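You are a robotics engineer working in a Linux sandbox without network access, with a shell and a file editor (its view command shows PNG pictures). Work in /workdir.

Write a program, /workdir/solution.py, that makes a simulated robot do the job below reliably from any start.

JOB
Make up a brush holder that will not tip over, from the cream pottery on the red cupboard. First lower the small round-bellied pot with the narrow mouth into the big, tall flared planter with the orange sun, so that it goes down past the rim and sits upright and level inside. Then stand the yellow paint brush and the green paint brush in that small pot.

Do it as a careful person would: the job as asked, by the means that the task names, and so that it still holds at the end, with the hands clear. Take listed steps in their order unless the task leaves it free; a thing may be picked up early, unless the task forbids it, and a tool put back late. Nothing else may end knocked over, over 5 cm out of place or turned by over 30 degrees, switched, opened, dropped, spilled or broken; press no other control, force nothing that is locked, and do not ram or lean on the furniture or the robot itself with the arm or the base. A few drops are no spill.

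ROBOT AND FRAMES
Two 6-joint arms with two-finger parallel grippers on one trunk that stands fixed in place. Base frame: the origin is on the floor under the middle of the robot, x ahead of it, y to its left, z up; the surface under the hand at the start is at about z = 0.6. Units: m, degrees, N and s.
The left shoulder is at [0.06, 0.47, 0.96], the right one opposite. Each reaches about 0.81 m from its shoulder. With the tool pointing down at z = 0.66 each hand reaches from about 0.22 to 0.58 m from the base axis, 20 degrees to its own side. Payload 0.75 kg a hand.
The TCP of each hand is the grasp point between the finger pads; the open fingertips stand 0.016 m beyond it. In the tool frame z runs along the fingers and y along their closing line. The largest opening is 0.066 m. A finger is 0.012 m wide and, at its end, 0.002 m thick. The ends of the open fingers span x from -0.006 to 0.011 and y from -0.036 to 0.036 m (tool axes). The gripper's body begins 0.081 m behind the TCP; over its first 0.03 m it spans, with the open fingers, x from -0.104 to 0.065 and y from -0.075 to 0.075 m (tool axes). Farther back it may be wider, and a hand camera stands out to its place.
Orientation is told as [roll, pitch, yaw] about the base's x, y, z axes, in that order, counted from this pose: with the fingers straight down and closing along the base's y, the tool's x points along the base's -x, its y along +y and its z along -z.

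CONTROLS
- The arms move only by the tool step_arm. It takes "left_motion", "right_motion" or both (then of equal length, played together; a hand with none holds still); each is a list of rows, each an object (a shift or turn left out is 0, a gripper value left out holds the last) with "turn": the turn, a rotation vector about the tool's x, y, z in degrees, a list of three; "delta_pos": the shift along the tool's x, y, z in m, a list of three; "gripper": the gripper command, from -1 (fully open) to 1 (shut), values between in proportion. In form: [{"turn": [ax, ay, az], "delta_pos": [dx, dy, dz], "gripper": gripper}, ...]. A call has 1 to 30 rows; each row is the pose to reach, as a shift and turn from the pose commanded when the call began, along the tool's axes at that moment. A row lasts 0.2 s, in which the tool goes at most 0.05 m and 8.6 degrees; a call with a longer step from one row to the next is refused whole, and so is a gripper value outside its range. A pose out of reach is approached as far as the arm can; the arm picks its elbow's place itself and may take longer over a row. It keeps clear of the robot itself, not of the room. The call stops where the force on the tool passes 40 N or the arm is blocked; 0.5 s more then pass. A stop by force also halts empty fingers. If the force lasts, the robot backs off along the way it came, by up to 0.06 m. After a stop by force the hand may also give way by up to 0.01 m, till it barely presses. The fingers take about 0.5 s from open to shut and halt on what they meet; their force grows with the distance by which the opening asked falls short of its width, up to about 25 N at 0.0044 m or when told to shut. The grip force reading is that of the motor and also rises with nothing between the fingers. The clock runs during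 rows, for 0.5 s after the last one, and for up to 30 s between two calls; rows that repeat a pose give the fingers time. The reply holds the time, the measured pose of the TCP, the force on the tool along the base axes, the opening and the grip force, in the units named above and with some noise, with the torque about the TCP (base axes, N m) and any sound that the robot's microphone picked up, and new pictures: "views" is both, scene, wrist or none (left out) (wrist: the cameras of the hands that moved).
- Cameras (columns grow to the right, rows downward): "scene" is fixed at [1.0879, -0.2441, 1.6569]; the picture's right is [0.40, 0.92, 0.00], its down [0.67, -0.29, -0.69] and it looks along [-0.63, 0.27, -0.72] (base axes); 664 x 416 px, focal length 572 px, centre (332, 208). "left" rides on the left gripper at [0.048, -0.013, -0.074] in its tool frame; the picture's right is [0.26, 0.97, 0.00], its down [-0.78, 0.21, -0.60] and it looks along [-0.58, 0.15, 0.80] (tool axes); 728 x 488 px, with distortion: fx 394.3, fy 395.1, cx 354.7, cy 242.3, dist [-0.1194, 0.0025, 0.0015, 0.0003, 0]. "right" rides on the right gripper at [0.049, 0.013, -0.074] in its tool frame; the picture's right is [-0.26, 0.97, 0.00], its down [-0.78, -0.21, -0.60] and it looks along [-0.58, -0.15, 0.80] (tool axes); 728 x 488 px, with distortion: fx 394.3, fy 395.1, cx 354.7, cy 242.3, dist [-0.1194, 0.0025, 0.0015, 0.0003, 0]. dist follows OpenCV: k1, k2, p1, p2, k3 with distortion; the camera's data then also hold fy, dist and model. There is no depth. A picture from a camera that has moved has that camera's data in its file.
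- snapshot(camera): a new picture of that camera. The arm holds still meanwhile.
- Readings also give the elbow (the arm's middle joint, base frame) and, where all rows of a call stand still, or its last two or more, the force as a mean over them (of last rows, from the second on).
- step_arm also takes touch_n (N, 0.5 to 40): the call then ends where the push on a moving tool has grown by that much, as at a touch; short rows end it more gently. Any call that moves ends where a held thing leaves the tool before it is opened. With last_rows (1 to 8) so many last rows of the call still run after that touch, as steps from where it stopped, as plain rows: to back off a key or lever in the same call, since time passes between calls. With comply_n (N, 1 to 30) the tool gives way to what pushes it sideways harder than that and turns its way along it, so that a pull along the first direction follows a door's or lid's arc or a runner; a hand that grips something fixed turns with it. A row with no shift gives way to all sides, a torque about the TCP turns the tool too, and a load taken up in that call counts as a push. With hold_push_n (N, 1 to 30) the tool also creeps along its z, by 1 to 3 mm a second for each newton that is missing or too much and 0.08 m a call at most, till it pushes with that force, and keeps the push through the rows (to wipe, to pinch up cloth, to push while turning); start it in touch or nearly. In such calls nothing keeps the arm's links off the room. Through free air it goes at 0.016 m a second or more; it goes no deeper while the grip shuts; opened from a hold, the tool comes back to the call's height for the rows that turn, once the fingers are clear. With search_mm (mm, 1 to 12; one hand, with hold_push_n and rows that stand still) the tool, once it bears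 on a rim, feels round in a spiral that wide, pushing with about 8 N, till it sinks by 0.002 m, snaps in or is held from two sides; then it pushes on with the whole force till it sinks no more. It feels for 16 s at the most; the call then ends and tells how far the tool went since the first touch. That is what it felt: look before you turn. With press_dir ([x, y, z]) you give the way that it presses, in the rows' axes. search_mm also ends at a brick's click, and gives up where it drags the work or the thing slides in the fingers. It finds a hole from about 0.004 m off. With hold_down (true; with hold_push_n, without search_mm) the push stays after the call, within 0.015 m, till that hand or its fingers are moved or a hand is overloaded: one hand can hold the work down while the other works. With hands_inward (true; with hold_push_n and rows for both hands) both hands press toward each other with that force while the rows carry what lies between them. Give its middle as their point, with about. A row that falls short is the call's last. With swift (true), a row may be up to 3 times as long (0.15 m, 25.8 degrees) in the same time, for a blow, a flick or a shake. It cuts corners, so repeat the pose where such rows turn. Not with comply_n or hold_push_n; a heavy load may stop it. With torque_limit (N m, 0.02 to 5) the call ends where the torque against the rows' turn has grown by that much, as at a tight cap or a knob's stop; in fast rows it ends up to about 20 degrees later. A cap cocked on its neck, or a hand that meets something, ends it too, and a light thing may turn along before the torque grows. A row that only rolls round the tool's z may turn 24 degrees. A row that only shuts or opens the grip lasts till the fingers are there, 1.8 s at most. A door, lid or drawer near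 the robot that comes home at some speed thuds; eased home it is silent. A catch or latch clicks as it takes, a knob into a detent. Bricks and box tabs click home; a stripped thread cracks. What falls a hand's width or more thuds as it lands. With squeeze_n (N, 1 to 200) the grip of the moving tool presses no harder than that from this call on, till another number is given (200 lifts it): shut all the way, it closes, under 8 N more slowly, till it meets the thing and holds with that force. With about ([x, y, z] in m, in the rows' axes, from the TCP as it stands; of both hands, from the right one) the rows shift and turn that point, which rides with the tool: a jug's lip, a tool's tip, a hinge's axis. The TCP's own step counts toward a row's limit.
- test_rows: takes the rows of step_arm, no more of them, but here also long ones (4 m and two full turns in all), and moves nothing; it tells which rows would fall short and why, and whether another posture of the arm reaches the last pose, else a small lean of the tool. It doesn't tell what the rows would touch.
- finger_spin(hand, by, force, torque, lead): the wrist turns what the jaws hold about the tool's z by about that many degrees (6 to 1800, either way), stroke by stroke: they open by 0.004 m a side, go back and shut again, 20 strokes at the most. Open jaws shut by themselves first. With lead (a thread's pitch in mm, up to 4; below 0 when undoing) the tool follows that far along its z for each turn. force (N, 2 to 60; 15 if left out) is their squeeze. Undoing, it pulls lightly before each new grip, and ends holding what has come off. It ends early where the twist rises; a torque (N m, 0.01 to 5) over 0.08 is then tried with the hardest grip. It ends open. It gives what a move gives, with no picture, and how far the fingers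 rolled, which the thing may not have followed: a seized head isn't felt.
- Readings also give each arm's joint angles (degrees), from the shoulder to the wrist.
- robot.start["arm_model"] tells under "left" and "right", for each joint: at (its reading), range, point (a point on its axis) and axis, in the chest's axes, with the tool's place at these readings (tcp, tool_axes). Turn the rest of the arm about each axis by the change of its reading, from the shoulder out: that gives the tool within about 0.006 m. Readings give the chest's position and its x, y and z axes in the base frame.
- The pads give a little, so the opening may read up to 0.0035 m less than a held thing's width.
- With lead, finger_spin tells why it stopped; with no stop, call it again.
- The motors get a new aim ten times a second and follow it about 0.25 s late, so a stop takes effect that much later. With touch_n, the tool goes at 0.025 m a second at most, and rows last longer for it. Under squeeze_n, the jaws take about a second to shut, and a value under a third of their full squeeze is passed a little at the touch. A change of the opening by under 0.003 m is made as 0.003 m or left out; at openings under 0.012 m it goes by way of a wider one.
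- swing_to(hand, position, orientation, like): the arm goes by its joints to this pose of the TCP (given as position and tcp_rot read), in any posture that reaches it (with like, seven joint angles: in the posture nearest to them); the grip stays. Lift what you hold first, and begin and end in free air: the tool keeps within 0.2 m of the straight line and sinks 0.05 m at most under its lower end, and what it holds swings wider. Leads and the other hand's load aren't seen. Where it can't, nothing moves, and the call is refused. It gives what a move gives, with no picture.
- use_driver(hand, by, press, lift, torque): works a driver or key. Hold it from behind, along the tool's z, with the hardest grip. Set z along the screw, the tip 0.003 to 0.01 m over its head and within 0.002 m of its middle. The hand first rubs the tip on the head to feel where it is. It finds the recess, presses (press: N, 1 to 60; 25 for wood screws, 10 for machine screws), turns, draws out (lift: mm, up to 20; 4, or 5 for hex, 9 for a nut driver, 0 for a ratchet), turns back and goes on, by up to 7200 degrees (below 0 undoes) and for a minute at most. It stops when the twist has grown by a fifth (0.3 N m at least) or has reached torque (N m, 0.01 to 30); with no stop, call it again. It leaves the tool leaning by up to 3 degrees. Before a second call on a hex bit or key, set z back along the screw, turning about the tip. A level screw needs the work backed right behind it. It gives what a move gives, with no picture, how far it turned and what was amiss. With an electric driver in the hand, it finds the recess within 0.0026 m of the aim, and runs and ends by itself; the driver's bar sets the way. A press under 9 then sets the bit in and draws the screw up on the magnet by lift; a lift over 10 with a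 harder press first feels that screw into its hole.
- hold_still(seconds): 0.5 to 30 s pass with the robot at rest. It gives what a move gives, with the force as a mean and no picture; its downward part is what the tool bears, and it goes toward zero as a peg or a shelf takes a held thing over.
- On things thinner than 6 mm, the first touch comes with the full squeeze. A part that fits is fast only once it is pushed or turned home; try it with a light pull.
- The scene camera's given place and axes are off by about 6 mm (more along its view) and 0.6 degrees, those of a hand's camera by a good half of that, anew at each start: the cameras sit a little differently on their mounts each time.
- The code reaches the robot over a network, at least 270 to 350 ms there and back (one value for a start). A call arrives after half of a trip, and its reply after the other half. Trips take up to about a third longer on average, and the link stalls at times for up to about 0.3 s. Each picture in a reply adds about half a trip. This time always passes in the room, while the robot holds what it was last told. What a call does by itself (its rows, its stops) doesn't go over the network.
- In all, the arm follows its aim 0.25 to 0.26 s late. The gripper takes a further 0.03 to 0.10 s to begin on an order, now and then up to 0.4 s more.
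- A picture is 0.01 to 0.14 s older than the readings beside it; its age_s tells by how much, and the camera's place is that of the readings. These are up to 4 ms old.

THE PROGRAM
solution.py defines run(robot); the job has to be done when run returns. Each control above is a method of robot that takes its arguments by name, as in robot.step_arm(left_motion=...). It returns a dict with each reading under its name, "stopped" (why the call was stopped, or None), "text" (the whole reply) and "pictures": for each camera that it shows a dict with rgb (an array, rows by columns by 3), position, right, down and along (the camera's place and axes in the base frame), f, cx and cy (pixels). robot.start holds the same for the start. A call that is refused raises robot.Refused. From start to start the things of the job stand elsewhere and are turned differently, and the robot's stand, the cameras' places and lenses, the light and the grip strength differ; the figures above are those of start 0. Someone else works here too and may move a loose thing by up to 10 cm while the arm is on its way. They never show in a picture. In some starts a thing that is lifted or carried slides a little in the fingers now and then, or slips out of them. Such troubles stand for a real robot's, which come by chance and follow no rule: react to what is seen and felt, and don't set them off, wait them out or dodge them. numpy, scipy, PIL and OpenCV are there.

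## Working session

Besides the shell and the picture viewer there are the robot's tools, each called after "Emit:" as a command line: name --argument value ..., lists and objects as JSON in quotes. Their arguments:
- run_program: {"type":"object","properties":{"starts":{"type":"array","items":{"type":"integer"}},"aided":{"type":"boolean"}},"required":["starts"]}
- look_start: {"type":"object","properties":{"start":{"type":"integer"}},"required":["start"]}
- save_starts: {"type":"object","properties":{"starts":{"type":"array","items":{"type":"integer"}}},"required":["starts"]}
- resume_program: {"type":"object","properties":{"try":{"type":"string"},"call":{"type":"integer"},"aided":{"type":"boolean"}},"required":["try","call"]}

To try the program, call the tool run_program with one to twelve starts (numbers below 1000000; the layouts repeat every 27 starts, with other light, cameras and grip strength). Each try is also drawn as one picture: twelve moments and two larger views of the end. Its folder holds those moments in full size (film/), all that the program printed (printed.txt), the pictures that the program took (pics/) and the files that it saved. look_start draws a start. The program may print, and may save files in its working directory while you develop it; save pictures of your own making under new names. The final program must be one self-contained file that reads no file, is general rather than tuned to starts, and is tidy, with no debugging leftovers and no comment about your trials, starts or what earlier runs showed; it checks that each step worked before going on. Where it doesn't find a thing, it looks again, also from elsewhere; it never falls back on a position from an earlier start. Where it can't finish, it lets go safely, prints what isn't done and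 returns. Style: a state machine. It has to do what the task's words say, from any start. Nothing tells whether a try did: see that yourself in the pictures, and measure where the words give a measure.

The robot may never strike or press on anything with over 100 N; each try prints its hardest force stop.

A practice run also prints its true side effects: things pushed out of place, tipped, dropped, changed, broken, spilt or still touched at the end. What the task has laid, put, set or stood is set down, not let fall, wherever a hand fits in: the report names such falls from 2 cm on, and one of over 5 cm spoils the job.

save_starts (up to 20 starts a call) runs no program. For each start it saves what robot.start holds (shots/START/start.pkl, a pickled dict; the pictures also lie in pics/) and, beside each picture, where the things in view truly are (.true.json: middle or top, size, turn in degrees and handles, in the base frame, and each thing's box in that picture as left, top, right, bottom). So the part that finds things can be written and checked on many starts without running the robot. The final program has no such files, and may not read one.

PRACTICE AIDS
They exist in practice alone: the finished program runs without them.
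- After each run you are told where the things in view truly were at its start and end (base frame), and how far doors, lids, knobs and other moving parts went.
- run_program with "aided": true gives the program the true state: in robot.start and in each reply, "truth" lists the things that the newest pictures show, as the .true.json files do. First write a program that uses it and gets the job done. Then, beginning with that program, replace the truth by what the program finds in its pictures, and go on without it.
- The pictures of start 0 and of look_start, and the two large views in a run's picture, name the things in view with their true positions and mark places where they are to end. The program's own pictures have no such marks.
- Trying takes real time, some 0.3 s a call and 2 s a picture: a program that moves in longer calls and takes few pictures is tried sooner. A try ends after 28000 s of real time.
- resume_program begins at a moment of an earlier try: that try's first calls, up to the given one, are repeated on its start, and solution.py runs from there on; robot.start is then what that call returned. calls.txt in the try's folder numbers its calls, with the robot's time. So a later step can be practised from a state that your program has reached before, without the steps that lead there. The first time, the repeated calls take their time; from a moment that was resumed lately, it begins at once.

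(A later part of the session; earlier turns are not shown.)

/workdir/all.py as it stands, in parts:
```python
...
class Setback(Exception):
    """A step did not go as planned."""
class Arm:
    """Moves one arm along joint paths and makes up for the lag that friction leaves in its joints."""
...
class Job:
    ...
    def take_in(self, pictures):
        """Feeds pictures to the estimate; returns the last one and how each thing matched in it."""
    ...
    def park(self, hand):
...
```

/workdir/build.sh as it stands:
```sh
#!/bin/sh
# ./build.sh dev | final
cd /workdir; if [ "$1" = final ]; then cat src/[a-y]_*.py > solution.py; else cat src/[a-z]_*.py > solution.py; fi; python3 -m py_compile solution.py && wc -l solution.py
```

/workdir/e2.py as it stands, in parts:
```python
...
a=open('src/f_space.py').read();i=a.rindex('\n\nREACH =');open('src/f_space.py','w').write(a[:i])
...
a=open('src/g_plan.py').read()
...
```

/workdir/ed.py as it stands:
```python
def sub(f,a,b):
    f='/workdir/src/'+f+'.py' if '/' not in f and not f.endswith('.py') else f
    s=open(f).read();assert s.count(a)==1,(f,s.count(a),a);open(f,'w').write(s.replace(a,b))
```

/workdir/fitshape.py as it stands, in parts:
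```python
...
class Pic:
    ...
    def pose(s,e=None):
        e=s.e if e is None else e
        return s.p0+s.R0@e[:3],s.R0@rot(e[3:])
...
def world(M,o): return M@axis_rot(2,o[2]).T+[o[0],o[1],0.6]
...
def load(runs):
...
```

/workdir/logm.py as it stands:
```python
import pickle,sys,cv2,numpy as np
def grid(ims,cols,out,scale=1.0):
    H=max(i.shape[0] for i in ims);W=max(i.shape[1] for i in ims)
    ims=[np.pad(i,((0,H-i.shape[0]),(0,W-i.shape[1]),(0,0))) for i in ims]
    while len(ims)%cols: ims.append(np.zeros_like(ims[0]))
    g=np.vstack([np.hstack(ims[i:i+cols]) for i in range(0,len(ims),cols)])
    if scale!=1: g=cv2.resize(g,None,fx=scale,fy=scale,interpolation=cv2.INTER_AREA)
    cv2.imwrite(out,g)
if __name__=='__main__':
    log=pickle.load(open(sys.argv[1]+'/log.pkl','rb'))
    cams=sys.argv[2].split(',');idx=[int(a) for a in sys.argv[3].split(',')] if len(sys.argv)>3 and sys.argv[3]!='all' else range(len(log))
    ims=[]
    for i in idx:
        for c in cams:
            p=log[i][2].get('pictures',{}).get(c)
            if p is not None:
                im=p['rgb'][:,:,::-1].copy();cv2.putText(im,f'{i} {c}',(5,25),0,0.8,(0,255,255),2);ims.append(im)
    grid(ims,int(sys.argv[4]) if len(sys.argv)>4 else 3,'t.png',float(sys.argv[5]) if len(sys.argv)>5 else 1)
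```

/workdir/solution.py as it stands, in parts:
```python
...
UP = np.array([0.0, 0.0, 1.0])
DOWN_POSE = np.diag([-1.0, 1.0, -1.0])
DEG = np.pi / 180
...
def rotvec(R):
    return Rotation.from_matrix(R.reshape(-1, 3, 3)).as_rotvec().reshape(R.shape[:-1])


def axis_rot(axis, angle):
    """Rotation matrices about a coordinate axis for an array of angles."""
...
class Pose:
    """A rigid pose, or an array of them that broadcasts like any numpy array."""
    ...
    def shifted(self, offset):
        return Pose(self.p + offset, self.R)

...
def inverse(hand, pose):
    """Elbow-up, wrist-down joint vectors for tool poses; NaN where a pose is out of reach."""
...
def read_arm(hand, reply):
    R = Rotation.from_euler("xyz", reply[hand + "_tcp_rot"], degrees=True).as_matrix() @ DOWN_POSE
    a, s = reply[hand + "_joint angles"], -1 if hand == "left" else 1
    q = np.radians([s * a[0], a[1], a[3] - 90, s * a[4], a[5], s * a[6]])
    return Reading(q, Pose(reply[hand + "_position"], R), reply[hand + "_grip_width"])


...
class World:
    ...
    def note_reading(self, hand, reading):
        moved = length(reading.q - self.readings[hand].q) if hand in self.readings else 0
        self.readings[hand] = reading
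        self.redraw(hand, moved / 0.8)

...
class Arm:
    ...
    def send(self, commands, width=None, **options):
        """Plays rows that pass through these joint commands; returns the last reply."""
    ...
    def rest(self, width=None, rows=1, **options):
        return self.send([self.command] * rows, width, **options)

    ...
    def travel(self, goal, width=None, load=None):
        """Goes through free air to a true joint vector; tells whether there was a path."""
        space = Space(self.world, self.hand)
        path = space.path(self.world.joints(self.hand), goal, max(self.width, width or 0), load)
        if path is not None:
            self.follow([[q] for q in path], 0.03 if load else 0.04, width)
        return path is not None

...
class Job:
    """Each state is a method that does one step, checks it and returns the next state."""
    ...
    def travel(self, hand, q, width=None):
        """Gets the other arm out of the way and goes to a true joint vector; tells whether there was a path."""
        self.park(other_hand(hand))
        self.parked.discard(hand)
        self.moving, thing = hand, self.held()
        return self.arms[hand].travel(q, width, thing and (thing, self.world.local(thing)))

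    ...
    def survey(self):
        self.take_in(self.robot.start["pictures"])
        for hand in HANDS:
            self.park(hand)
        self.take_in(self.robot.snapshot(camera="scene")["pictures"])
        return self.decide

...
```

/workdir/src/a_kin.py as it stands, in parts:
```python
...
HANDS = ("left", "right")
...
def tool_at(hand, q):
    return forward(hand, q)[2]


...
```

```bash
cd /workdir && cat src/[a-y]_*.py > solution.py && cat >> solution.py <<'E'

def run(robot):
    np.set_printoptions(suppress=True,precision=1,linewidth=200)
    J=Job(robot);J.survey();a=J.arms['right'];h='right'
    R=axis_rot(2,.6)@DOWN_POSE
    A=Pose([.43,-.13,.70],R);qA=inverse(h,A)
    J.travel(h,qA,0.0)
    def rows(q0,q1,n): return list(np.linspace(q0,q1,n+1)[1:])+[q1]
    qU=inverse(h,A.shifted(.05*UP));qD=inverse(h,A.shifted(-.105*UP))
    def ref(tag):
        a.send(rows(a.command,qU,8)+rows(qU,qA,4));r=J.world.readings[h];print(tag,1e3*(r.pose.p-A.p),np.degrees(rotvec(r.pose.R@A.R.T)))
    def sync():
        r=a.rest();p=J.world.readings[h].pose.p;t=r['clock']
        try:
            r=robot.swing_to(hand=h,position=r[h+'_position'],orientation=r[h+'_tcp_rot'],like=r[h+'_joint angles']);a.command=J.world.readings[h].q;J.world.note_reading(h,read_arm(h,r));print('swing',1e3*(J.world.readings[h].pose.p-p),r['clock']-t,r['stopped'])
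        except robot.Refused as e:print('refused',e)
    sync();ref('ref')
    for opt in (dict(touch_n=8),dict(touch_n=8)):
        try:a.send(rows(qA,qD,20),**opt)
        except Setback as e:print(e)
        p=J.world.readings[h].pose.p;r=a.rest(rows=2);print(1e3*p,1e3*(J.world.readings[h].pose.p-p),r['right_contact_force'])
        if 'done' in dir(): sync()
        done=1
        ref('after stop');sync();ref('after swing')
    qF=qA.copy();qF[0]=-.5;qF[1]=60*DEG;qF[2]=-35*DEG;qF[4]=50*DEG;qG=qF.copy();qG[1]=72*DEG;qG[2]=-50*DEG
    qF[0]=qG[0]=-.3
    r=a.send(rows(qA,qU,3)+rows(qU,qF,14)+rows(qF,qG,8));print([k for k in r if not k.startswith(('left','right'))])
E
```

```text
(no output)
```

Emit:
run_program --starts '[0]'

```text
start 0: the program ran to its end; ended at 56 s after 22 calls; force stops 0; side effects: none; picture: runs/008_start0/film.png
truly, at the start (base frame, m): sun pinch pot middle [0.449, 0.085, 0.641], turned -53.0 degrees; sun planter top [0.351, 0.182, 0.607], turned -136.0 degrees; paint brush middle [0.277, -0.013, 0.604], turned -36.0 degrees; paint brush middle [0.54, 0.215, 0.604], turned -57.0 degrees; envelope pack middle [0.499, 0.389, 1.024], turned -45.0 degrees; striped mug middle [0.403, 0.53, 1.051], turned -45.0 degrees; voucher stand middle [0.554, 0.451, 1.105], turned -45.0 degrees; saucer middle [0.654, 0.287, 1.03], turned -53.0 degrees; cream bud vase middle [0.654, 0.287, 1.078], turned -53.0 degrees; glazed vase middle [0.29, 0.643, 1.086], turned 88.0 degrees; sun planter middle [0.351, 0.182, 0.657], turned -136.0 degrees; candle holder middle [0.736, 0.205, 1.039], turned -45.0 degrees; candle middle [0.736, 0.205, 1.135], turned -45.0 degrees; key bunch middle [0.183, 0.234, 0.61], turned -25.0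 degrees; sun bowl middle [0.555, -0.019, 0.636], turned -65.0 degrees; rota sheet middle [0.174, 0.227, 0.601], its own corners [[0.06, 0.292, 0.601], [0.08, 0.134, 0.6], [0.289, 0.161, 0.605], [0.267, 0.32, 0.6]], 100% lying open
truly, at the end (base frame, m): sun pinch pot middle [0.449, 0.085, 0.641], turned -53.0 degrees; sun planter top [0.351, 0.182, 0.607], turned -136.0 degrees; paint brush middle [0.277, -0.013, 0.604], turned -36.0 degrees; paint brush middle [0.54, 0.215, 0.604], turned -57.0 degrees; striped mug middle [0.403, 0.53, 1.051], turned -45.0 degrees; envelope pack middle [0.499, 0.389, 1.024], turned -45.0 degrees; glazed vase middle [0.29, 0.643, 1.086], turned 88.0 degrees; voucher stand middle [0.554, 0.451, 1.105], turned -45.0 degrees; glazed pinch pot middle [0.205, 0.728, 1.051], turned -126.0 degrees; cream bud vase middle [0.654, 0.287, 1.078], turned -53.0 degrees; saucer middle [0.654, 0.287, 1.03], turned -53.0 degrees
truly, parts that move: red cupboard right door turns from 0 (shut) to 110 (open) degrees: 0 at the start, 0 to 0 on the way, 0 at the end
swing [-1.4 -1.4 -3. ] 1.0 None
ref [-6.9 -4.1 -5.1] [-0.7  0.9  0. ]
the right arm stopped: stopped in row 17 (right hand): the force on the tool changed by as much as was asked; the commanded pose now lies on the row's line, as far along as the tool got
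[ 424.5 -132.7  617. ] [0.  0.  0.1] [-3.6, -4.1, 1.0]
after stop [-1.2  0.2  6.2] [ 0.1 -0.2  0. ]
swing [-0.7 -0.8 -2.9] 1.0 None
after swing [-6.7 -5.  -4.4] [-0.8  0.9  0. ]
the right arm stopped: stopped in row 17 (right hand): the force on the tool changed by as much as was asked; the commanded pose now lies on the row's line, as far along as the tool got
[ 425.8 -133.4  617.1] [0.  0.1 0.1] [-1.8, -4.3, 0.7]
swing [ 0.1  0.1 -0.1] 1.0 None
after stop [-4.3 -5.8 -4.4] [-0.9  1.   0. ]
swing [-1.  -0.9 -2.5] 1.0 None
after swing [-3.6 -5.2 -4.8] [-1.  1.  0.]
['stopped', 'text', 'clock', 'chest position', 'chest axes', 'pictures']
```

```bash
cd /workdir && python3 - <<'E'
from ed import sub
sub('a_kin','Reading = namedtuple("Reading", "q pose width")','Reading = namedtuple("Reading", "q pose width angles")')
sub('a_kin','reply[hand + "_grip_width"])','reply[hand + "_grip_width"], a)')
sub('h_arm','''            for hand in HANDS:
                self.world.note_reading(hand, read_arm(hand, reply))
            self.command = batch[-1]
            if reply["stopped"]:
                self.command, self.way = self.world.readings[self.hand].q, np.zeros(6)
                raise Setback(f"the {self.hand} arm stopped: {reply['stopped']}")
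        return reply
''','''            self.note(reply)
            self.command = batch[-1]
            if reply["stopped"] or "as far as the arm can" in reply["text"]:
                self.resync()
            if reply["stopped"]:
                raise Setback(f"the {self.hand} arm {reply['stopped']}")
        return reply

    def note(self, reply):
        for hand in HANDS:
            self.world.note_reading(hand, read_arm(hand, reply))

    def resync(self):
        """Rows count from the commanded pose; where that is not known, sets it to where the arm is."""
        reading = self.world.readings[self.hand]
        self.command, self.way = reading.q - [0, 0.4 * DEG, 0, 0, 0, 0], np.zeros(6)
        pose = tool_at(self.hand, self.command)
        angles = Rotation.from_matrix(pose.R @ DOWN_POSE).as_euler("xyz", degrees=True)
        try:
            self.note(self.robot.swing_to(hand=self.hand, position=pose.p.tolist(), orientation=angles.tolist(),
                                          like=list(reading.angles)))
        except self.robot.Refused:
            self.command = reading.q
''')
sub('h_arm','''
    def resync(self):
        pass
''','')
sub('h_arm','''            fine = np.vstack(''','''            corners = list(np.minimum(corners, Q_STOP))
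            fine = np.vstack(''')
sub('f_space','''REACH = ''','''Q_STOP = np.array([179, 69.8, 90, 179, 127, 179]) * DEG
REACH = ''')
sub('i_job','''        arm.resync()
        if thing and''','''        if thing and''')
sub('i_job','''            except Setback:
                arm.resync()
''','''            except Setback:
                pass
''')
sub('i_job','''        for hand in HANDS:
            self.park(hand)
        self.take_in(self.robot.snapshot(camera="scene")["pictures"])
        return self.decide

''','''        for hand in HANDS:
            self.arms[hand].resync()
        for hand in HANDS:
            self.park(hand)
        self.take_in(self.robot.snapshot(camera="scene")["pictures"])
        return self.decide

''')
sub('z_dev','(r.q, r.pose.p, r.pose.R, r.width)','(r.q, r.pose.p, r.pose.R, r.width, r.angles)')
E
python3 -c "
import pickle;d=pickle.load(open('/workdir/shots/0/start.pkl','rb'))
for h in ('left','right'):print([j['range'] for j in d['arm_model'][h]['joints']] if 'joints' in d['arm_model'][h] else d['arm_model'][h])" | cut -c1-600; ./build.sh dev
```

```text
{'at': [31.66, -5.45, 0.0, 106.81, -0.08, 79.22, 31.57], 'range': [[-175.0, 175.0], [-104.0, 70.0], [0.0, 0.0], [2.0, 178.0], [-175.0, 175.0], [-105.0, 126.0], [-175.0, 175.0]], 'point': [[0.06, 0.47, -0.048], [0.06, 0.47, 0.0], [0.06, 0.47, 0.0], [0.0862, 0.4538, 0.3043], [0.2531, 0.3509, 0.2649], [0.3366, 0.2995, 0.2452], [0.3357, 0.3001, 0.1404]], 'axis': [[0.0, 0.0, -1.0], [0.5249, 0.8512, 0.0], [0.0, 0.0, 0.0], [0.5249, 0.8512, 0.0], [-0.8345, 0.5146, 0.197], [0.5251, 0.851, 0.0013], [0.0079, -0.0065, 0.9999]], 'slides': [False, False, False, False, False, False, False], 'tcp': [0.335, 0.
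{'at': [62.74, 29.85, 0.0, 60.99, 0.05, 89.91, 62.63], 'range': [[-175.0, 175.0], [-104.0, 70.0], [0.0, 0.0], [2.0, 178.0], [-175.0, 175.0], [-105.0, 126.0], [-175.0, 175.0]], 'point': [[0.06, -0.47, -0.0481], [0.06, -0.47, 0.0], [0.06, -0.47, 0.0], [0.1521, -0.2913, 0.2306], [0.2436, -0.1136, 0.2276], [0.2894, -0.0247, 0.2262], [0.2887, -0.0259, 0.1214]], 'axis': [[0.0, 0.0, 1.0], [-0.8889, 0.458, 0.0], [0.0, 0.0, 0.0], [-0.8889, 0.458, 0.0], [0.458, 0.8888, -0.0147], [-0.8889, 0.458, 0.0008], [-0.0068, -0.0113, -0.9999]], 'slides': [False, False, False, False, False, False, False], 'tcp': [0
2087 solution.py
```

Emit:
run_program --starts '[9,0,14,8]'

```text
start 9: the program ran to its end; ended at 226 s after 107 calls; force stops 0; side effects: none; picture: runs/009_start9/film.png
truly, at the start (base frame, m): sun pinch pot middle [0.378, -0.307, 0.641], turned -98.0 degrees; sun planter top [0.486, -0.104, 0.607], turned 104.0 degrees; paint brush middle [0.239, -0.219, 0.604], turned 47.0 degrees; sun cup top [0.378, -0.307, 0.607], turned -98.0 degrees; paint brush middle [0.514, -0.396, 0.604], turned -100.0 degrees; key bunch middle [0.295, -0.014, 0.61], turned -70.0 degrees; rota sheet middle [0.283, -0.013, 0.601], its own corners [[0.249, 0.115, 0.601], [0.152, -0.012, 0.6], [0.318, -0.14, 0.605], [0.415, -0.013, 0.6]], 100% lying open; candle holder middle [0.665, -0.425, 1.039], turned -90.0 degrees; saucer middle [0.665, -0.309, 1.03], turned -98.0 degrees; envelope pack middle [0.628, -0.128, 1.024], turned -90.0 degrees; cream bud vase middle [0.665, -0.309, 1.078], turned -98.0 degrees; sun planter middle [0.486, -0.104, 0.657], turned 104.0 degrees; candle middle [0.665, -0.425, 1.135], turned -90.0 degrees; card pack middle [0.662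, -0.543, 1.059], turned -90.0 degrees; striped mug middle [0.66, 0.04, 1.051], turned -90.0 degrees; card holder middle [0.661, -0.543, 1.072], turned -90.0 degrees
truly, at the end (base frame, m): sun pinch pot middle [0.488, -0.103, 0.648], turned -172.0 degrees; sun planter top [0.486, -0.104, 0.607], turned 104.0 degrees; paint brush middle [0.502, -0.076, 0.691], turned 62.0 degrees; sun cup top [0.488, -0.103, 0.614], turned -172.0 degrees; paint brush middle [0.518, -0.097, 0.693], turned 24.0 degrees; cream bud vase middle [0.665, -0.309, 1.078], turned -98.0 degrees; saucer middle [0.665, -0.309, 1.03], turned -98.0 degrees; candle middle [0.665, -0.425, 1.135], turned -90.0 degrees; candle holder middle [0.665, -0.425, 1.039], turned -90.0 degrees; glazed vase middle [0.66, 0.2, 1.086], turned 43.0 degrees; envelope pack middle [0.628, -0.128, 1.024], turned -90.0 degrees; card pack middle [0.662, -0.543, 1.059], turned -90.0 degrees; card holder middle [0.661, -0.543, 1.072], turned -90.0 degrees
Setback: the green is not between the fingers
Done: the pot sits in the planter and both brushes stand in it

start 0: the program ran to its end; ended at 238 s after 114 calls; force stops 0; side effects: none; picture: runs/009_start0/film.png
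truly, at the start (base frame, m): sun pinch pot middle [0.449, 0.085, 0.641], turned -53.0 degrees; sun planter top [0.351, 0.182, 0.607], turned -136.0 degrees; paint brush middle [0.277, -0.013, 0.604], turned -36.0 degrees; paint brush middle [0.54, 0.215, 0.604], turned -57.0 degrees; envelope pack middle [0.499, 0.389, 1.024], turned -45.0 degrees; striped mug middle [0.403, 0.53, 1.051], turned -45.0 degrees; voucher stand middle [0.554, 0.451, 1.105], turned -45.0 degrees; saucer middle [0.654, 0.287, 1.03], turned -53.0 degrees; cream bud vase middle [0.654, 0.287, 1.078], turned -53.0 degrees; glazed vase middle [0.29, 0.643, 1.086], turned 88.0 degrees; sun planter middle [0.351, 0.182, 0.657], turned -136.0 degrees; candle holder middle [0.736, 0.205, 1.039], turned -45.0 degrees; candle middle [0.736, 0.205, 1.135], turned -45.0 degrees; key bunch middle [0.183, 0.234, 0.61], turned -25.0 degrees; sun bowl middle [0.555, -0.019, 0.636], turned -65.0 degrees; rota sheet middle [0.174, 0.227, 0.601], its own corners [[0.06, 0.292, 0.601], [0.08, 0.134, 0.6], [0.289, 0.161, 0.605], [0.267, 0.32, 0.6]], 100% lying open
truly, at the end (base frame, m): sun pinch pot middle [0.355, 0.181, 0.648], turned -23.0 degrees; paint brush middle [0.332, 0.163, 0.689], turned -142.0 degrees; paint brush middle [0.384, 0.17, 0.693], turned 1.0 degrees; striped mug middle [0.403, 0.53, 1.051], turned -45.0 degrees; envelope pack middle [0.499, 0.389, 1.024], turned -45.0 degrees; glazed vase middle [0.29, 0.643, 1.086], turned 88.0 degrees; voucher stand middle [0.554, 0.451, 1.105], turned -45.0 degrees; glazed pinch pot middle [0.205, 0.728, 1.051], turned -126.0 degrees; cream bud vase middle [0.654, 0.287, 1.078], turned -53.0 degrees; saucer middle [0.654, 0.287, 1.03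], turned -53.0 degrees
truly, parts that move: red cupboard right door turns from 0 (shut) to 110 (open) degrees: 0 at the start, 0 to 0 on the way, 0 at the end
Done: the pot sits in the planter and both brushes stand in it

start 14: the program ran to its end; ended at 234 s after 96 calls; force stops 0; side effects: none; picture: runs/009_start14/film.png
truly, at the start (base frame, m): sun pinch pot middle [0.491, 0.131, 0.641], turned 129.0 degrees; sun planter top [0.384, 0.213, 0.607], turned 44.0 degrees; paint brush middle [0.355, -0.045, 0.604], turned -76.0 degrees; paint brush middle [0.483, 0.286, 0.604], turned 120.0 degrees; envelope pack middle [0.499, 0.389, 1.024], turned -45.0 degrees; striped mug middle [0.403, 0.53, 1.051], turned -45.0 degrees; voucher stand middle [0.554, 0.451, 1.105], turned -45.0 degrees; saucer middle [0.654, 0.287, 1.03], turned -53.0 degrees; sun planter middle [0.384, 0.213, 0.657], turned 44.0 degrees; cream bud vase middle [0.654, 0.287, 1.078], turned -53.0 degrees; candle holder middle [0.736, 0.205, 1.039], turned -45.0 degrees; key bunch middle [0.183, 0.234, 0.61], turned -25.0 degrees; rota sheet middle [0.174, 0.227, 0.601], its own corners [[0.06, 0.292, 0.601], [0.08, 0.134, 0.6], [0.289, 0.161, 0.605], [0.267, 0.32, 0.6]], 100% lying open; sun bowl middle [0.555, -0.019, 0.636], turned -65.0 degrees
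truly, at the end (base frame, m): sun pinch pot middle [0.364, 0.189, 0.648], turned 157.0 degrees; paint brush middle [0.336, 0.182, 0.69], turned -165.0 degrees; sun cup top [0.364, 0.189, 0.614], turned 157.0 degrees; paint brush middle [0.379, 0.216, 0.694], turned 84.0 degrees; striped mug middle [0.403, 0.53, 1.051], turned -45.0 degrees; envelope pack middle [0.499, 0.389, 1.024], turned -45.0 degrees; voucher stand middle [0.554, 0.451, 1.105], turned -45.0 degrees; cream bud vase middle [0.654, 0.287, 1.078], turned -53.0 degrees; saucer middle [0.654, 0.287, 1.03], turned -53.0 degrees
truly, parts that move: red cupboard right door turns from 0 (shut) to 110 (open) degrees: 0 at the start, 0 to 0 on the way, 0 at the end
Done: the pot sits in the planter and both brushes stand in it

start 8: the program ran to its end; ended at 342 s after 161 calls; force stops 0; side effects: none; picture: runs/009_start8/film.png
truly, at the start (base frame, m): sun pinch pot middle [0.473, -0.11, 0.641], turned -175.0 degrees; sun planter top [0.556, 0.073, 0.607], turned 175.0 degrees; paint brush middle [0.259, -0.198, 0.604], turned 93.0 degrees; sun cup top [0.473, -0.11, 0.607], turned -175.0 degrees; paint brush middle [0.59, -0.205, 0.604], turned -60.0 degrees; envelope pack middle [0.678, 0.072, 1.024], turned -90.0 degrees; sun planter middle [0.556, 0.073, 0.657], turned 175.0 degrees; candle holder middle [0.715, -0.225, 1.039], turned -90.0 degrees; saucer middle [0.715, -0.109, 1.03], turned -98.0 degrees; sun bowl middle [0.429, -0.256, 0.636], turned -110.0 degrees; card holder middle [0.711, -0.343, 1.072], turned -90.0 degrees; terracotta cup middle [0.675, -0.458, 1.054], turned -98.0 degrees; cream bud vase middle [0.715, -0.109, 1.078], turned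 -98.0 degrees; candle middle [0.715, -0.225, 1.135], turned -90.0 degrees; key bunch middle [0.345, 0.186, 0.61], turned -70.0 degrees; voucher stand middle [0.761, 0.077, 1.105], turned -90.0 degrees
truly, at the end (base frame, m): sun pinch pot middle [0.533, 0.06, 0.648], turned -139.0 degrees; sun planter top [0.533, 0.062, 0.607], turned 163.0 degrees; paint brush middle [0.541, 0.028, 0.701], turned -77.0 degrees; sun cup top [0.533, 0.06, 0.614], turned -139.0 degrees; paint brush middle [0.507, 0.049, 0.689], turned -152.0 degrees
Setback: the left arm stopped in row 6 (left hand): the held thing left the tool; the commanded pose is now the measured one
Done: the pot sits in the planter and both brushes stand in it
```

```bash
cd /workdir && wc -l src/*.py | tr '\n' ' '; echo; cat > tr.sh <<'E'
#!/bin/sh
# tr.sh RUN  -> compact state list ; tr.sh RUN from to -> lines
f=$(ls -d /workdir/runs/$1)/trace.txt
if [ -z "$2" ]; then grep -n -E '^[a-zA-Z]|^  plan' $f | sed -E 's/^([0-9]+):([a-z_]{3})[a-z_]* +[a-z]* t=.*/\1\2/; s/^[0-9]+:  plan (.)[a-z]* (...)[a-z]*/[\1 \2/; s/ None$/]/; s/cost/c/; s/spin/r/' | tr '\n' ' '; echo; else sed -n "$2,$3p" $f | sed -E 's/ +/ /g; s/\[ /[/g; s/legs1 //' | cut -c1-${4:-170}; fi
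E
chmod +x tr.sh; for s in 9 0 14 8; do ./tr.sh 009_start$s; done
```

```text
   143 src/a_kin.py     82 src/b_view.py    251 src/c_things.py    282 src/d_world.py    231 src/e_find.py    155 src/f_space.py    290 src/g_plan.py    125 src/h_arm.py    457 src/i_job.py     71 src/z_dev.py   2087 total 
1sur 8dec 12dec [r pot g0 r130 c2.9] 14app 18gra 21lif 25car 30low 42rel 45ins 49dec [r yel s141 p25 r-10 c1.5] 51app 55gra 62lif 66car 71low 79rel 81ins 85dec [r gre s140 p5 r0 c0.7] 87app 91gra 97:SETBACK the green is not between the fingers 98rec 102dec [r gre s105 p-15 r0 c3.0 [ 500. -335.  604.] 104app 108gra 113lif 117car 121low 127rel 131dec [r gre s140 p15 r0 c0.3] 133app 137gra 143lif 147car 152low 159rel 161ins 165dec 166fin 
1sur 8dec 12dec [l pot g0 r0 c2.9] 14app 19gra 24lif 28car 33low 43rel 46ins 50dec 55dec [r yel s141 p25 r0 c0.8] 57app 62gra 69lif 73car 78low 85rel 87ins 91dec [l gre s80 p-15f r0 c4.5 [305.   77.9 604. ] 93app 101gra 108lif 112car 117low 124rel 128dec [r gre s141 p25 r0 c1.2] 130app 136gra 141lif 145car 150low 159rel 161ins 165dec 166fin 
1sur 8dec 12dec [l pot g0 r0 c2.9] 14app 19gra 22lif 26car 30low 39rel 42ins 46dec 51dec [r yel s142 p35 r0 c2.2] 53app 58gra 63lif 67car 72low 81rel 83ins 87dec 92dec [l pla g-14 r250 c3.5 [366.  184.2 600. ] 94app 99gra 103sli 107ins 111dec [l gre s140 p5 r0 c3.2] 113app 117gra 122lif 126car 131low 138rel 140ins 144dec 145fin 
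1sur 8dec 12dec [l pla g0 r180 c10.4 [536.6  75.4 600. ] 14app 21gra 27sli 31ins 35dec [r pot g0 r0 c6.4 [325. -25. 600.] 37app 42gra 48lif 52car 56low 61rel 65dec [l pot g-21 r30 c3.9] 67app 74gra 79lif 83car 88low 99rel 102ins 106dec [r yel s141 p25 r10 c1.1] 108app 113gra 121lif 125car 130low 137rel 139ins 143dec [r gre s140 p-5f r27 c8.6 [ 300. -165.  604.] 145app 150gra 158lif 162car 167low 171rel 175dec [l gre s140 p15 r0 c0.4] 177app 182gra 187lif 189:SETBACK the left arm stopped in row 6 (left hand): the held thing left the tool; the commanded pose is now the measured one 190rec 194dec [l gre s123 p25 r0 c1.9] 196app 201gra 208lif 212car 219low 226rel 228ins 232dec 233fin 
```

View /workdir/runs/009_start8/film.png

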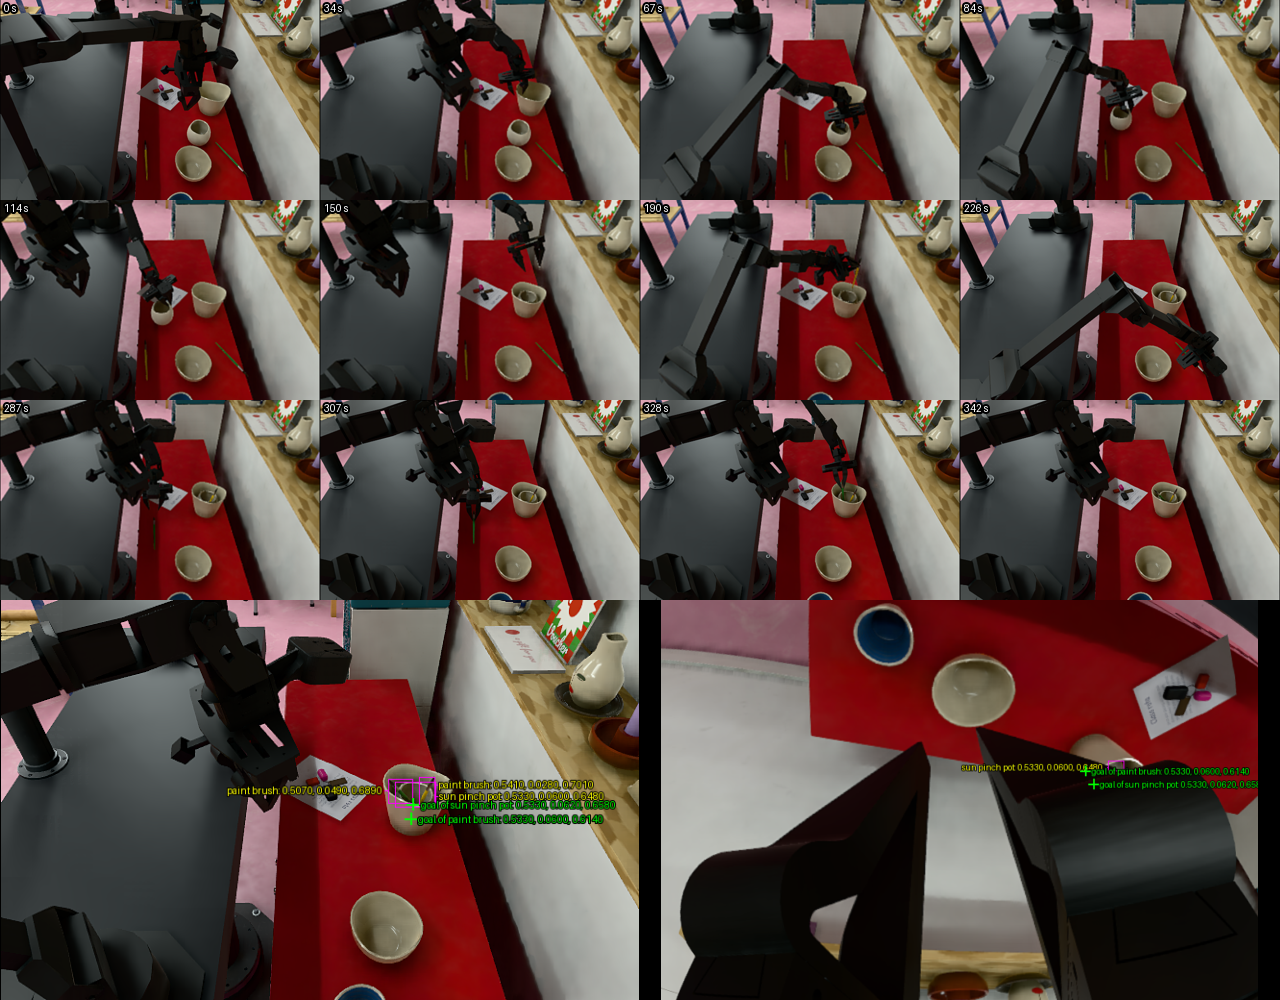

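```bash
cd /workdir && ./tr.sh 009_start9 87 101; echo; ./tr.sh 009_start8 21 34 130; ./tr.sh 009_start8 182 195 150; echo;  ./tr.sh 009_start8 219 232 150; cat > vm.py <<'E'
import sys,cv2,glob
from logm import grid
ims=[]
for spec in sys.argv[1].split('+'):
    r,ns=spec.split(':');d=glob.glob(f'/workdir/runs/{r}')[0];fs=sorted(glob.glob(d+'/v???.jpg'))
    ims+=[cv2.imread(fs[int(i)]) for i in ns.split(',')]
grid(ims,int(sys.argv[2]) if len(sys.argv)>2 else 3,'/workdir/t.png',float(sys.argv[3]) if len(sys.argv)>3 else .7)
E
python3 vm.py 009_start9:-2+009_start0:-2+009_start14:-2+009_start8:-2 4 .6
```

```text
approach green t=118 w 66.0 65.7
 c56 r err [0.3 0.7 0.6] 0.8deg q [1 47 7 11 33 -83] F [3.3 0.6 5.2] w31.8 
 v31 s pot@[481,-104,607]t2 pla[481,-107,600] yel@[497,-77,701]t19y61 gre[508,-397,604]t90y-101 pot48/48 pla50/50 yel3/9 gre18/18
 v32 r pot@[481,-104,607]t2 pla[481,-107,600] yel@[497,-77,701]t19y61 gre[508,-398,604]t90y-100 pla10/61 gre18/18
grasp green t=125 w 66.0 31.8
 c58 r err [-2.6 -0.2 0. ] 0.1deg q [0 54 4 12 30 -84] F [-11.9 0.4 8.6] w31.8 
 c59 r err [1.5 -1. -0.6] 0.2deg q [0 55 3 11 30 -83] F [-13.4 -1. 9.2] w31.8 
 c60 r err [-0.6 -0.7 -0.3] 0.3deg q [0 55 3 11 30 -83] F [14.2 -0.1 -12.4] w31.8 
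 c61 r err [-1.1 -0.3 -0.2] 0.5deg q [0 57 2 12 30 -84] F [-10.8 0.3 8.4] w31.8 
 v33 r pot@[481,-104,607]t2 pla[481,-107,600] yel@[497,-77,701]t19y61 gre? pla0/19
SETBACK the green is not between the fingers
recover green t=133 w 66.0 31.8
 c63 r err [1.3 -0.7 -0.8] 0.5deg q [0 48 6 11 34 -82] F [13.1 -1. -13. ] w31.8 
 v34 s pot@[481,-104,607]t2 pla[481,-107,600] yel@[497,-77,701]t19y61 gre[448,-353,604]t90y-96 pot48/48 pla49/50 yel3/9 gre15/15
 v35 r pot@[481,-104,607]t2 pla[481,-107,600] yel@[497,-77,701]t19y61 gre[448,-353,604]t90y-96 pla12/64 gre0/18

grasp pot t=32 w 34.0 66.0
 c13 l err [2.2 2.2 -0.6] 0.7deg q [-45 63 -35 9 56 -143] F [-18.1 16.6 7.8] w34.0 
 c14 l err [-1.2 -2.2 0.2] 0.7deg q [-46 63 -35 9 56 -142] F [10.2 -9.2 -5.4] w34.0 
 c15 l err [3.1 0.6 0.4] 0.4deg q [-45 63 -35 9 56 -142] F [9.6 -11.2 -7.5] w34.0 
 c16 l err [-0. -1.1 -0.2] 0.2deg q [-45 63 -35 9 56 -143] F [19.1 -18.8 -8.7] w34.0 
 v8 l pot[476,-107,600] pla[558,75,600] yel[263,-192,604]t90y93 gre[591,-202,604]t90y-60 pla26/38
slide pot t=41 w 4.6 66.0
 c19 l err [2.6 2.2 -2.9] 0.3deg q [-46 60 -28 10 53 -145] F [20.3 -19.2 -6. ] w4.6 
 c20 l err [2.3 2.1 0.2] 0.3deg q [-46 59 -28 10 53 -145] F [14.8 -12.6 -1.5] w4.6 
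 c22 l err [-0.4 1.3 -4.7] 0.5deg q [-48 52 -24 9 56 -146] F [15.4 -18.4 -9.8] w33.6 
inspect pot t=48 w 33.6 66.0
 c23 l err [3.4 2.9 -2.6] 0.4deg q [-35 42 -18 -15 42 -140] F [18.6 -13.8 -5. ] w65.5 
 v9 s pot[476,-104,600] pla[536,69,600] yel[264,-190,604]t90y93 gre[591,-199,604]t90y-60 pot77/80 pla39/46 yel18/18 gre18/18
 v10 l pot[476,-104,600] pla[536,66,600] yel[264,-190,604]t90y93 gre[591,-200,604]t90y-60 pot89/91 pla108/140
grasp green t=272 w 31.6 18.0
 c125 l err [0.2 1.9 2.1] 0.3deg q [-61 62 -15 -14 31 37] F [-8.1 15.2 10.7] w31.6 
 c126 l err [-0.1 0.7 -1. ] 0.3deg q [-61 63 -16 -14 32 38] F [-7.8 13.4 8.9] w31.6 
 c127 l err [-0. 0.8 -0.3] 0.2deg q [-61 65 -17 -14 30 38] F [-7.8 15.1 10.8] w31.6 
 v58 l pot@[537,61,606]t2 pla[538,65,600] yel@[545,30,700]t17y-82 gre[302,-69,604]t90y90 gre18/18
lift green t=280 w 7.0 18.0
 c131 l err [-1.9 0.6 -5.5] 0.4deg q [-62 60 -14 -14 33 38] F [4.5 -6.7 3.5] w0.0 
SETBACK the left arm stopped in row 6 (left hand): the held thing left the tool; the commanded pose is now the measured one
recover green t=283 w 0.0 18.0
 c133 l err [-0.7 0.3 -4.6] 0.3deg q [-62 52 -10 -12 37 36] F [9.8 -17.7 -11.6] w34.0 
 v59 s pot@[537,61,606]t2 pla[538,65,600] yel@[545,30,700]t17y-81 gre[300,-64,604]t90y91 pot41/48 pla39/46 yel8/8 gre18/18
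 v60 l pot@[537,61,606]t2 pla[538,65,600] yel@[545,30,700]t17y-81 gre[300,-65,604]t90y91 gre18/18
decide green t=288 w 34.0 18.0
 plan left green s123 p25 spin0 cost1.9 None

lower green t=321 w 7.0 18.0
 c152 l err [1.5 1.1 1.5] 0.1deg q [-30 46 -9 -75 44 -62] F [3.7 -1.9 5.1] w7.0 
 v68 s pot@[538,61,606]t2 pla[538,65,600] yel@[545,31,700]t17y-79 gre*[520,56,792]t12y-148 pot40/48 pla38/46 yel8/8 gre18/18
 v69 l pot@[538,61,606]t2 pla[538,65,600] yel@[545,31,700]t17y-79 gre*[520,55,793]t12y-150 pot16/48 pla16/140 yel2/18 gre16/18
 c154 l err [0.1 0.2 0.6] 0.3deg q [-30 56 -9 -86 42 -46] F [-12.7 7.6 7.8] w7.0 
 v70 s pot@[537,61,606]t2 pla[538,65,600] yel@[545,31,700]t17y-79 gre*[513,60,706]t12y-154 pot41/48 pla35/46 yel8/8 gre11/11
 v71 l pot@[537,61,606]t2 pla[538,65,600] yel@[545,31,699]t17y-79 gre*[512,59,707]t12y-154 pot21/48 pla27/124 yel7/18 gre16/18
release green t=328 w 7.0 18.0
 c157 l err [-1.2 1.8 -2.2] 0.3deg q [-24 47 2 -85 45 -43] F [15.2 -7.9 -11.9] w31.9 
inspect green t=333 w 31.9 18.0
 c158 l err [1.3 0.4 0.7] 1.1deg q [-30 34 10 -87 27 -49] F [15.3 -7.8 -10.5] w66.0 
 v72 s pot@[537,61,606]t2 pla[538,65,600] yel? gre? pot38/48 pla39/46
 v73 l pot@[537,62,606]t2 pla[538,65,600] yel@[546,31,704]t8y-94 gre@[505,49,700]t20y174 pot43/48 pla91/140 yel17/18 gre17/18
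decide green t=336 w 66.0 18.0
```

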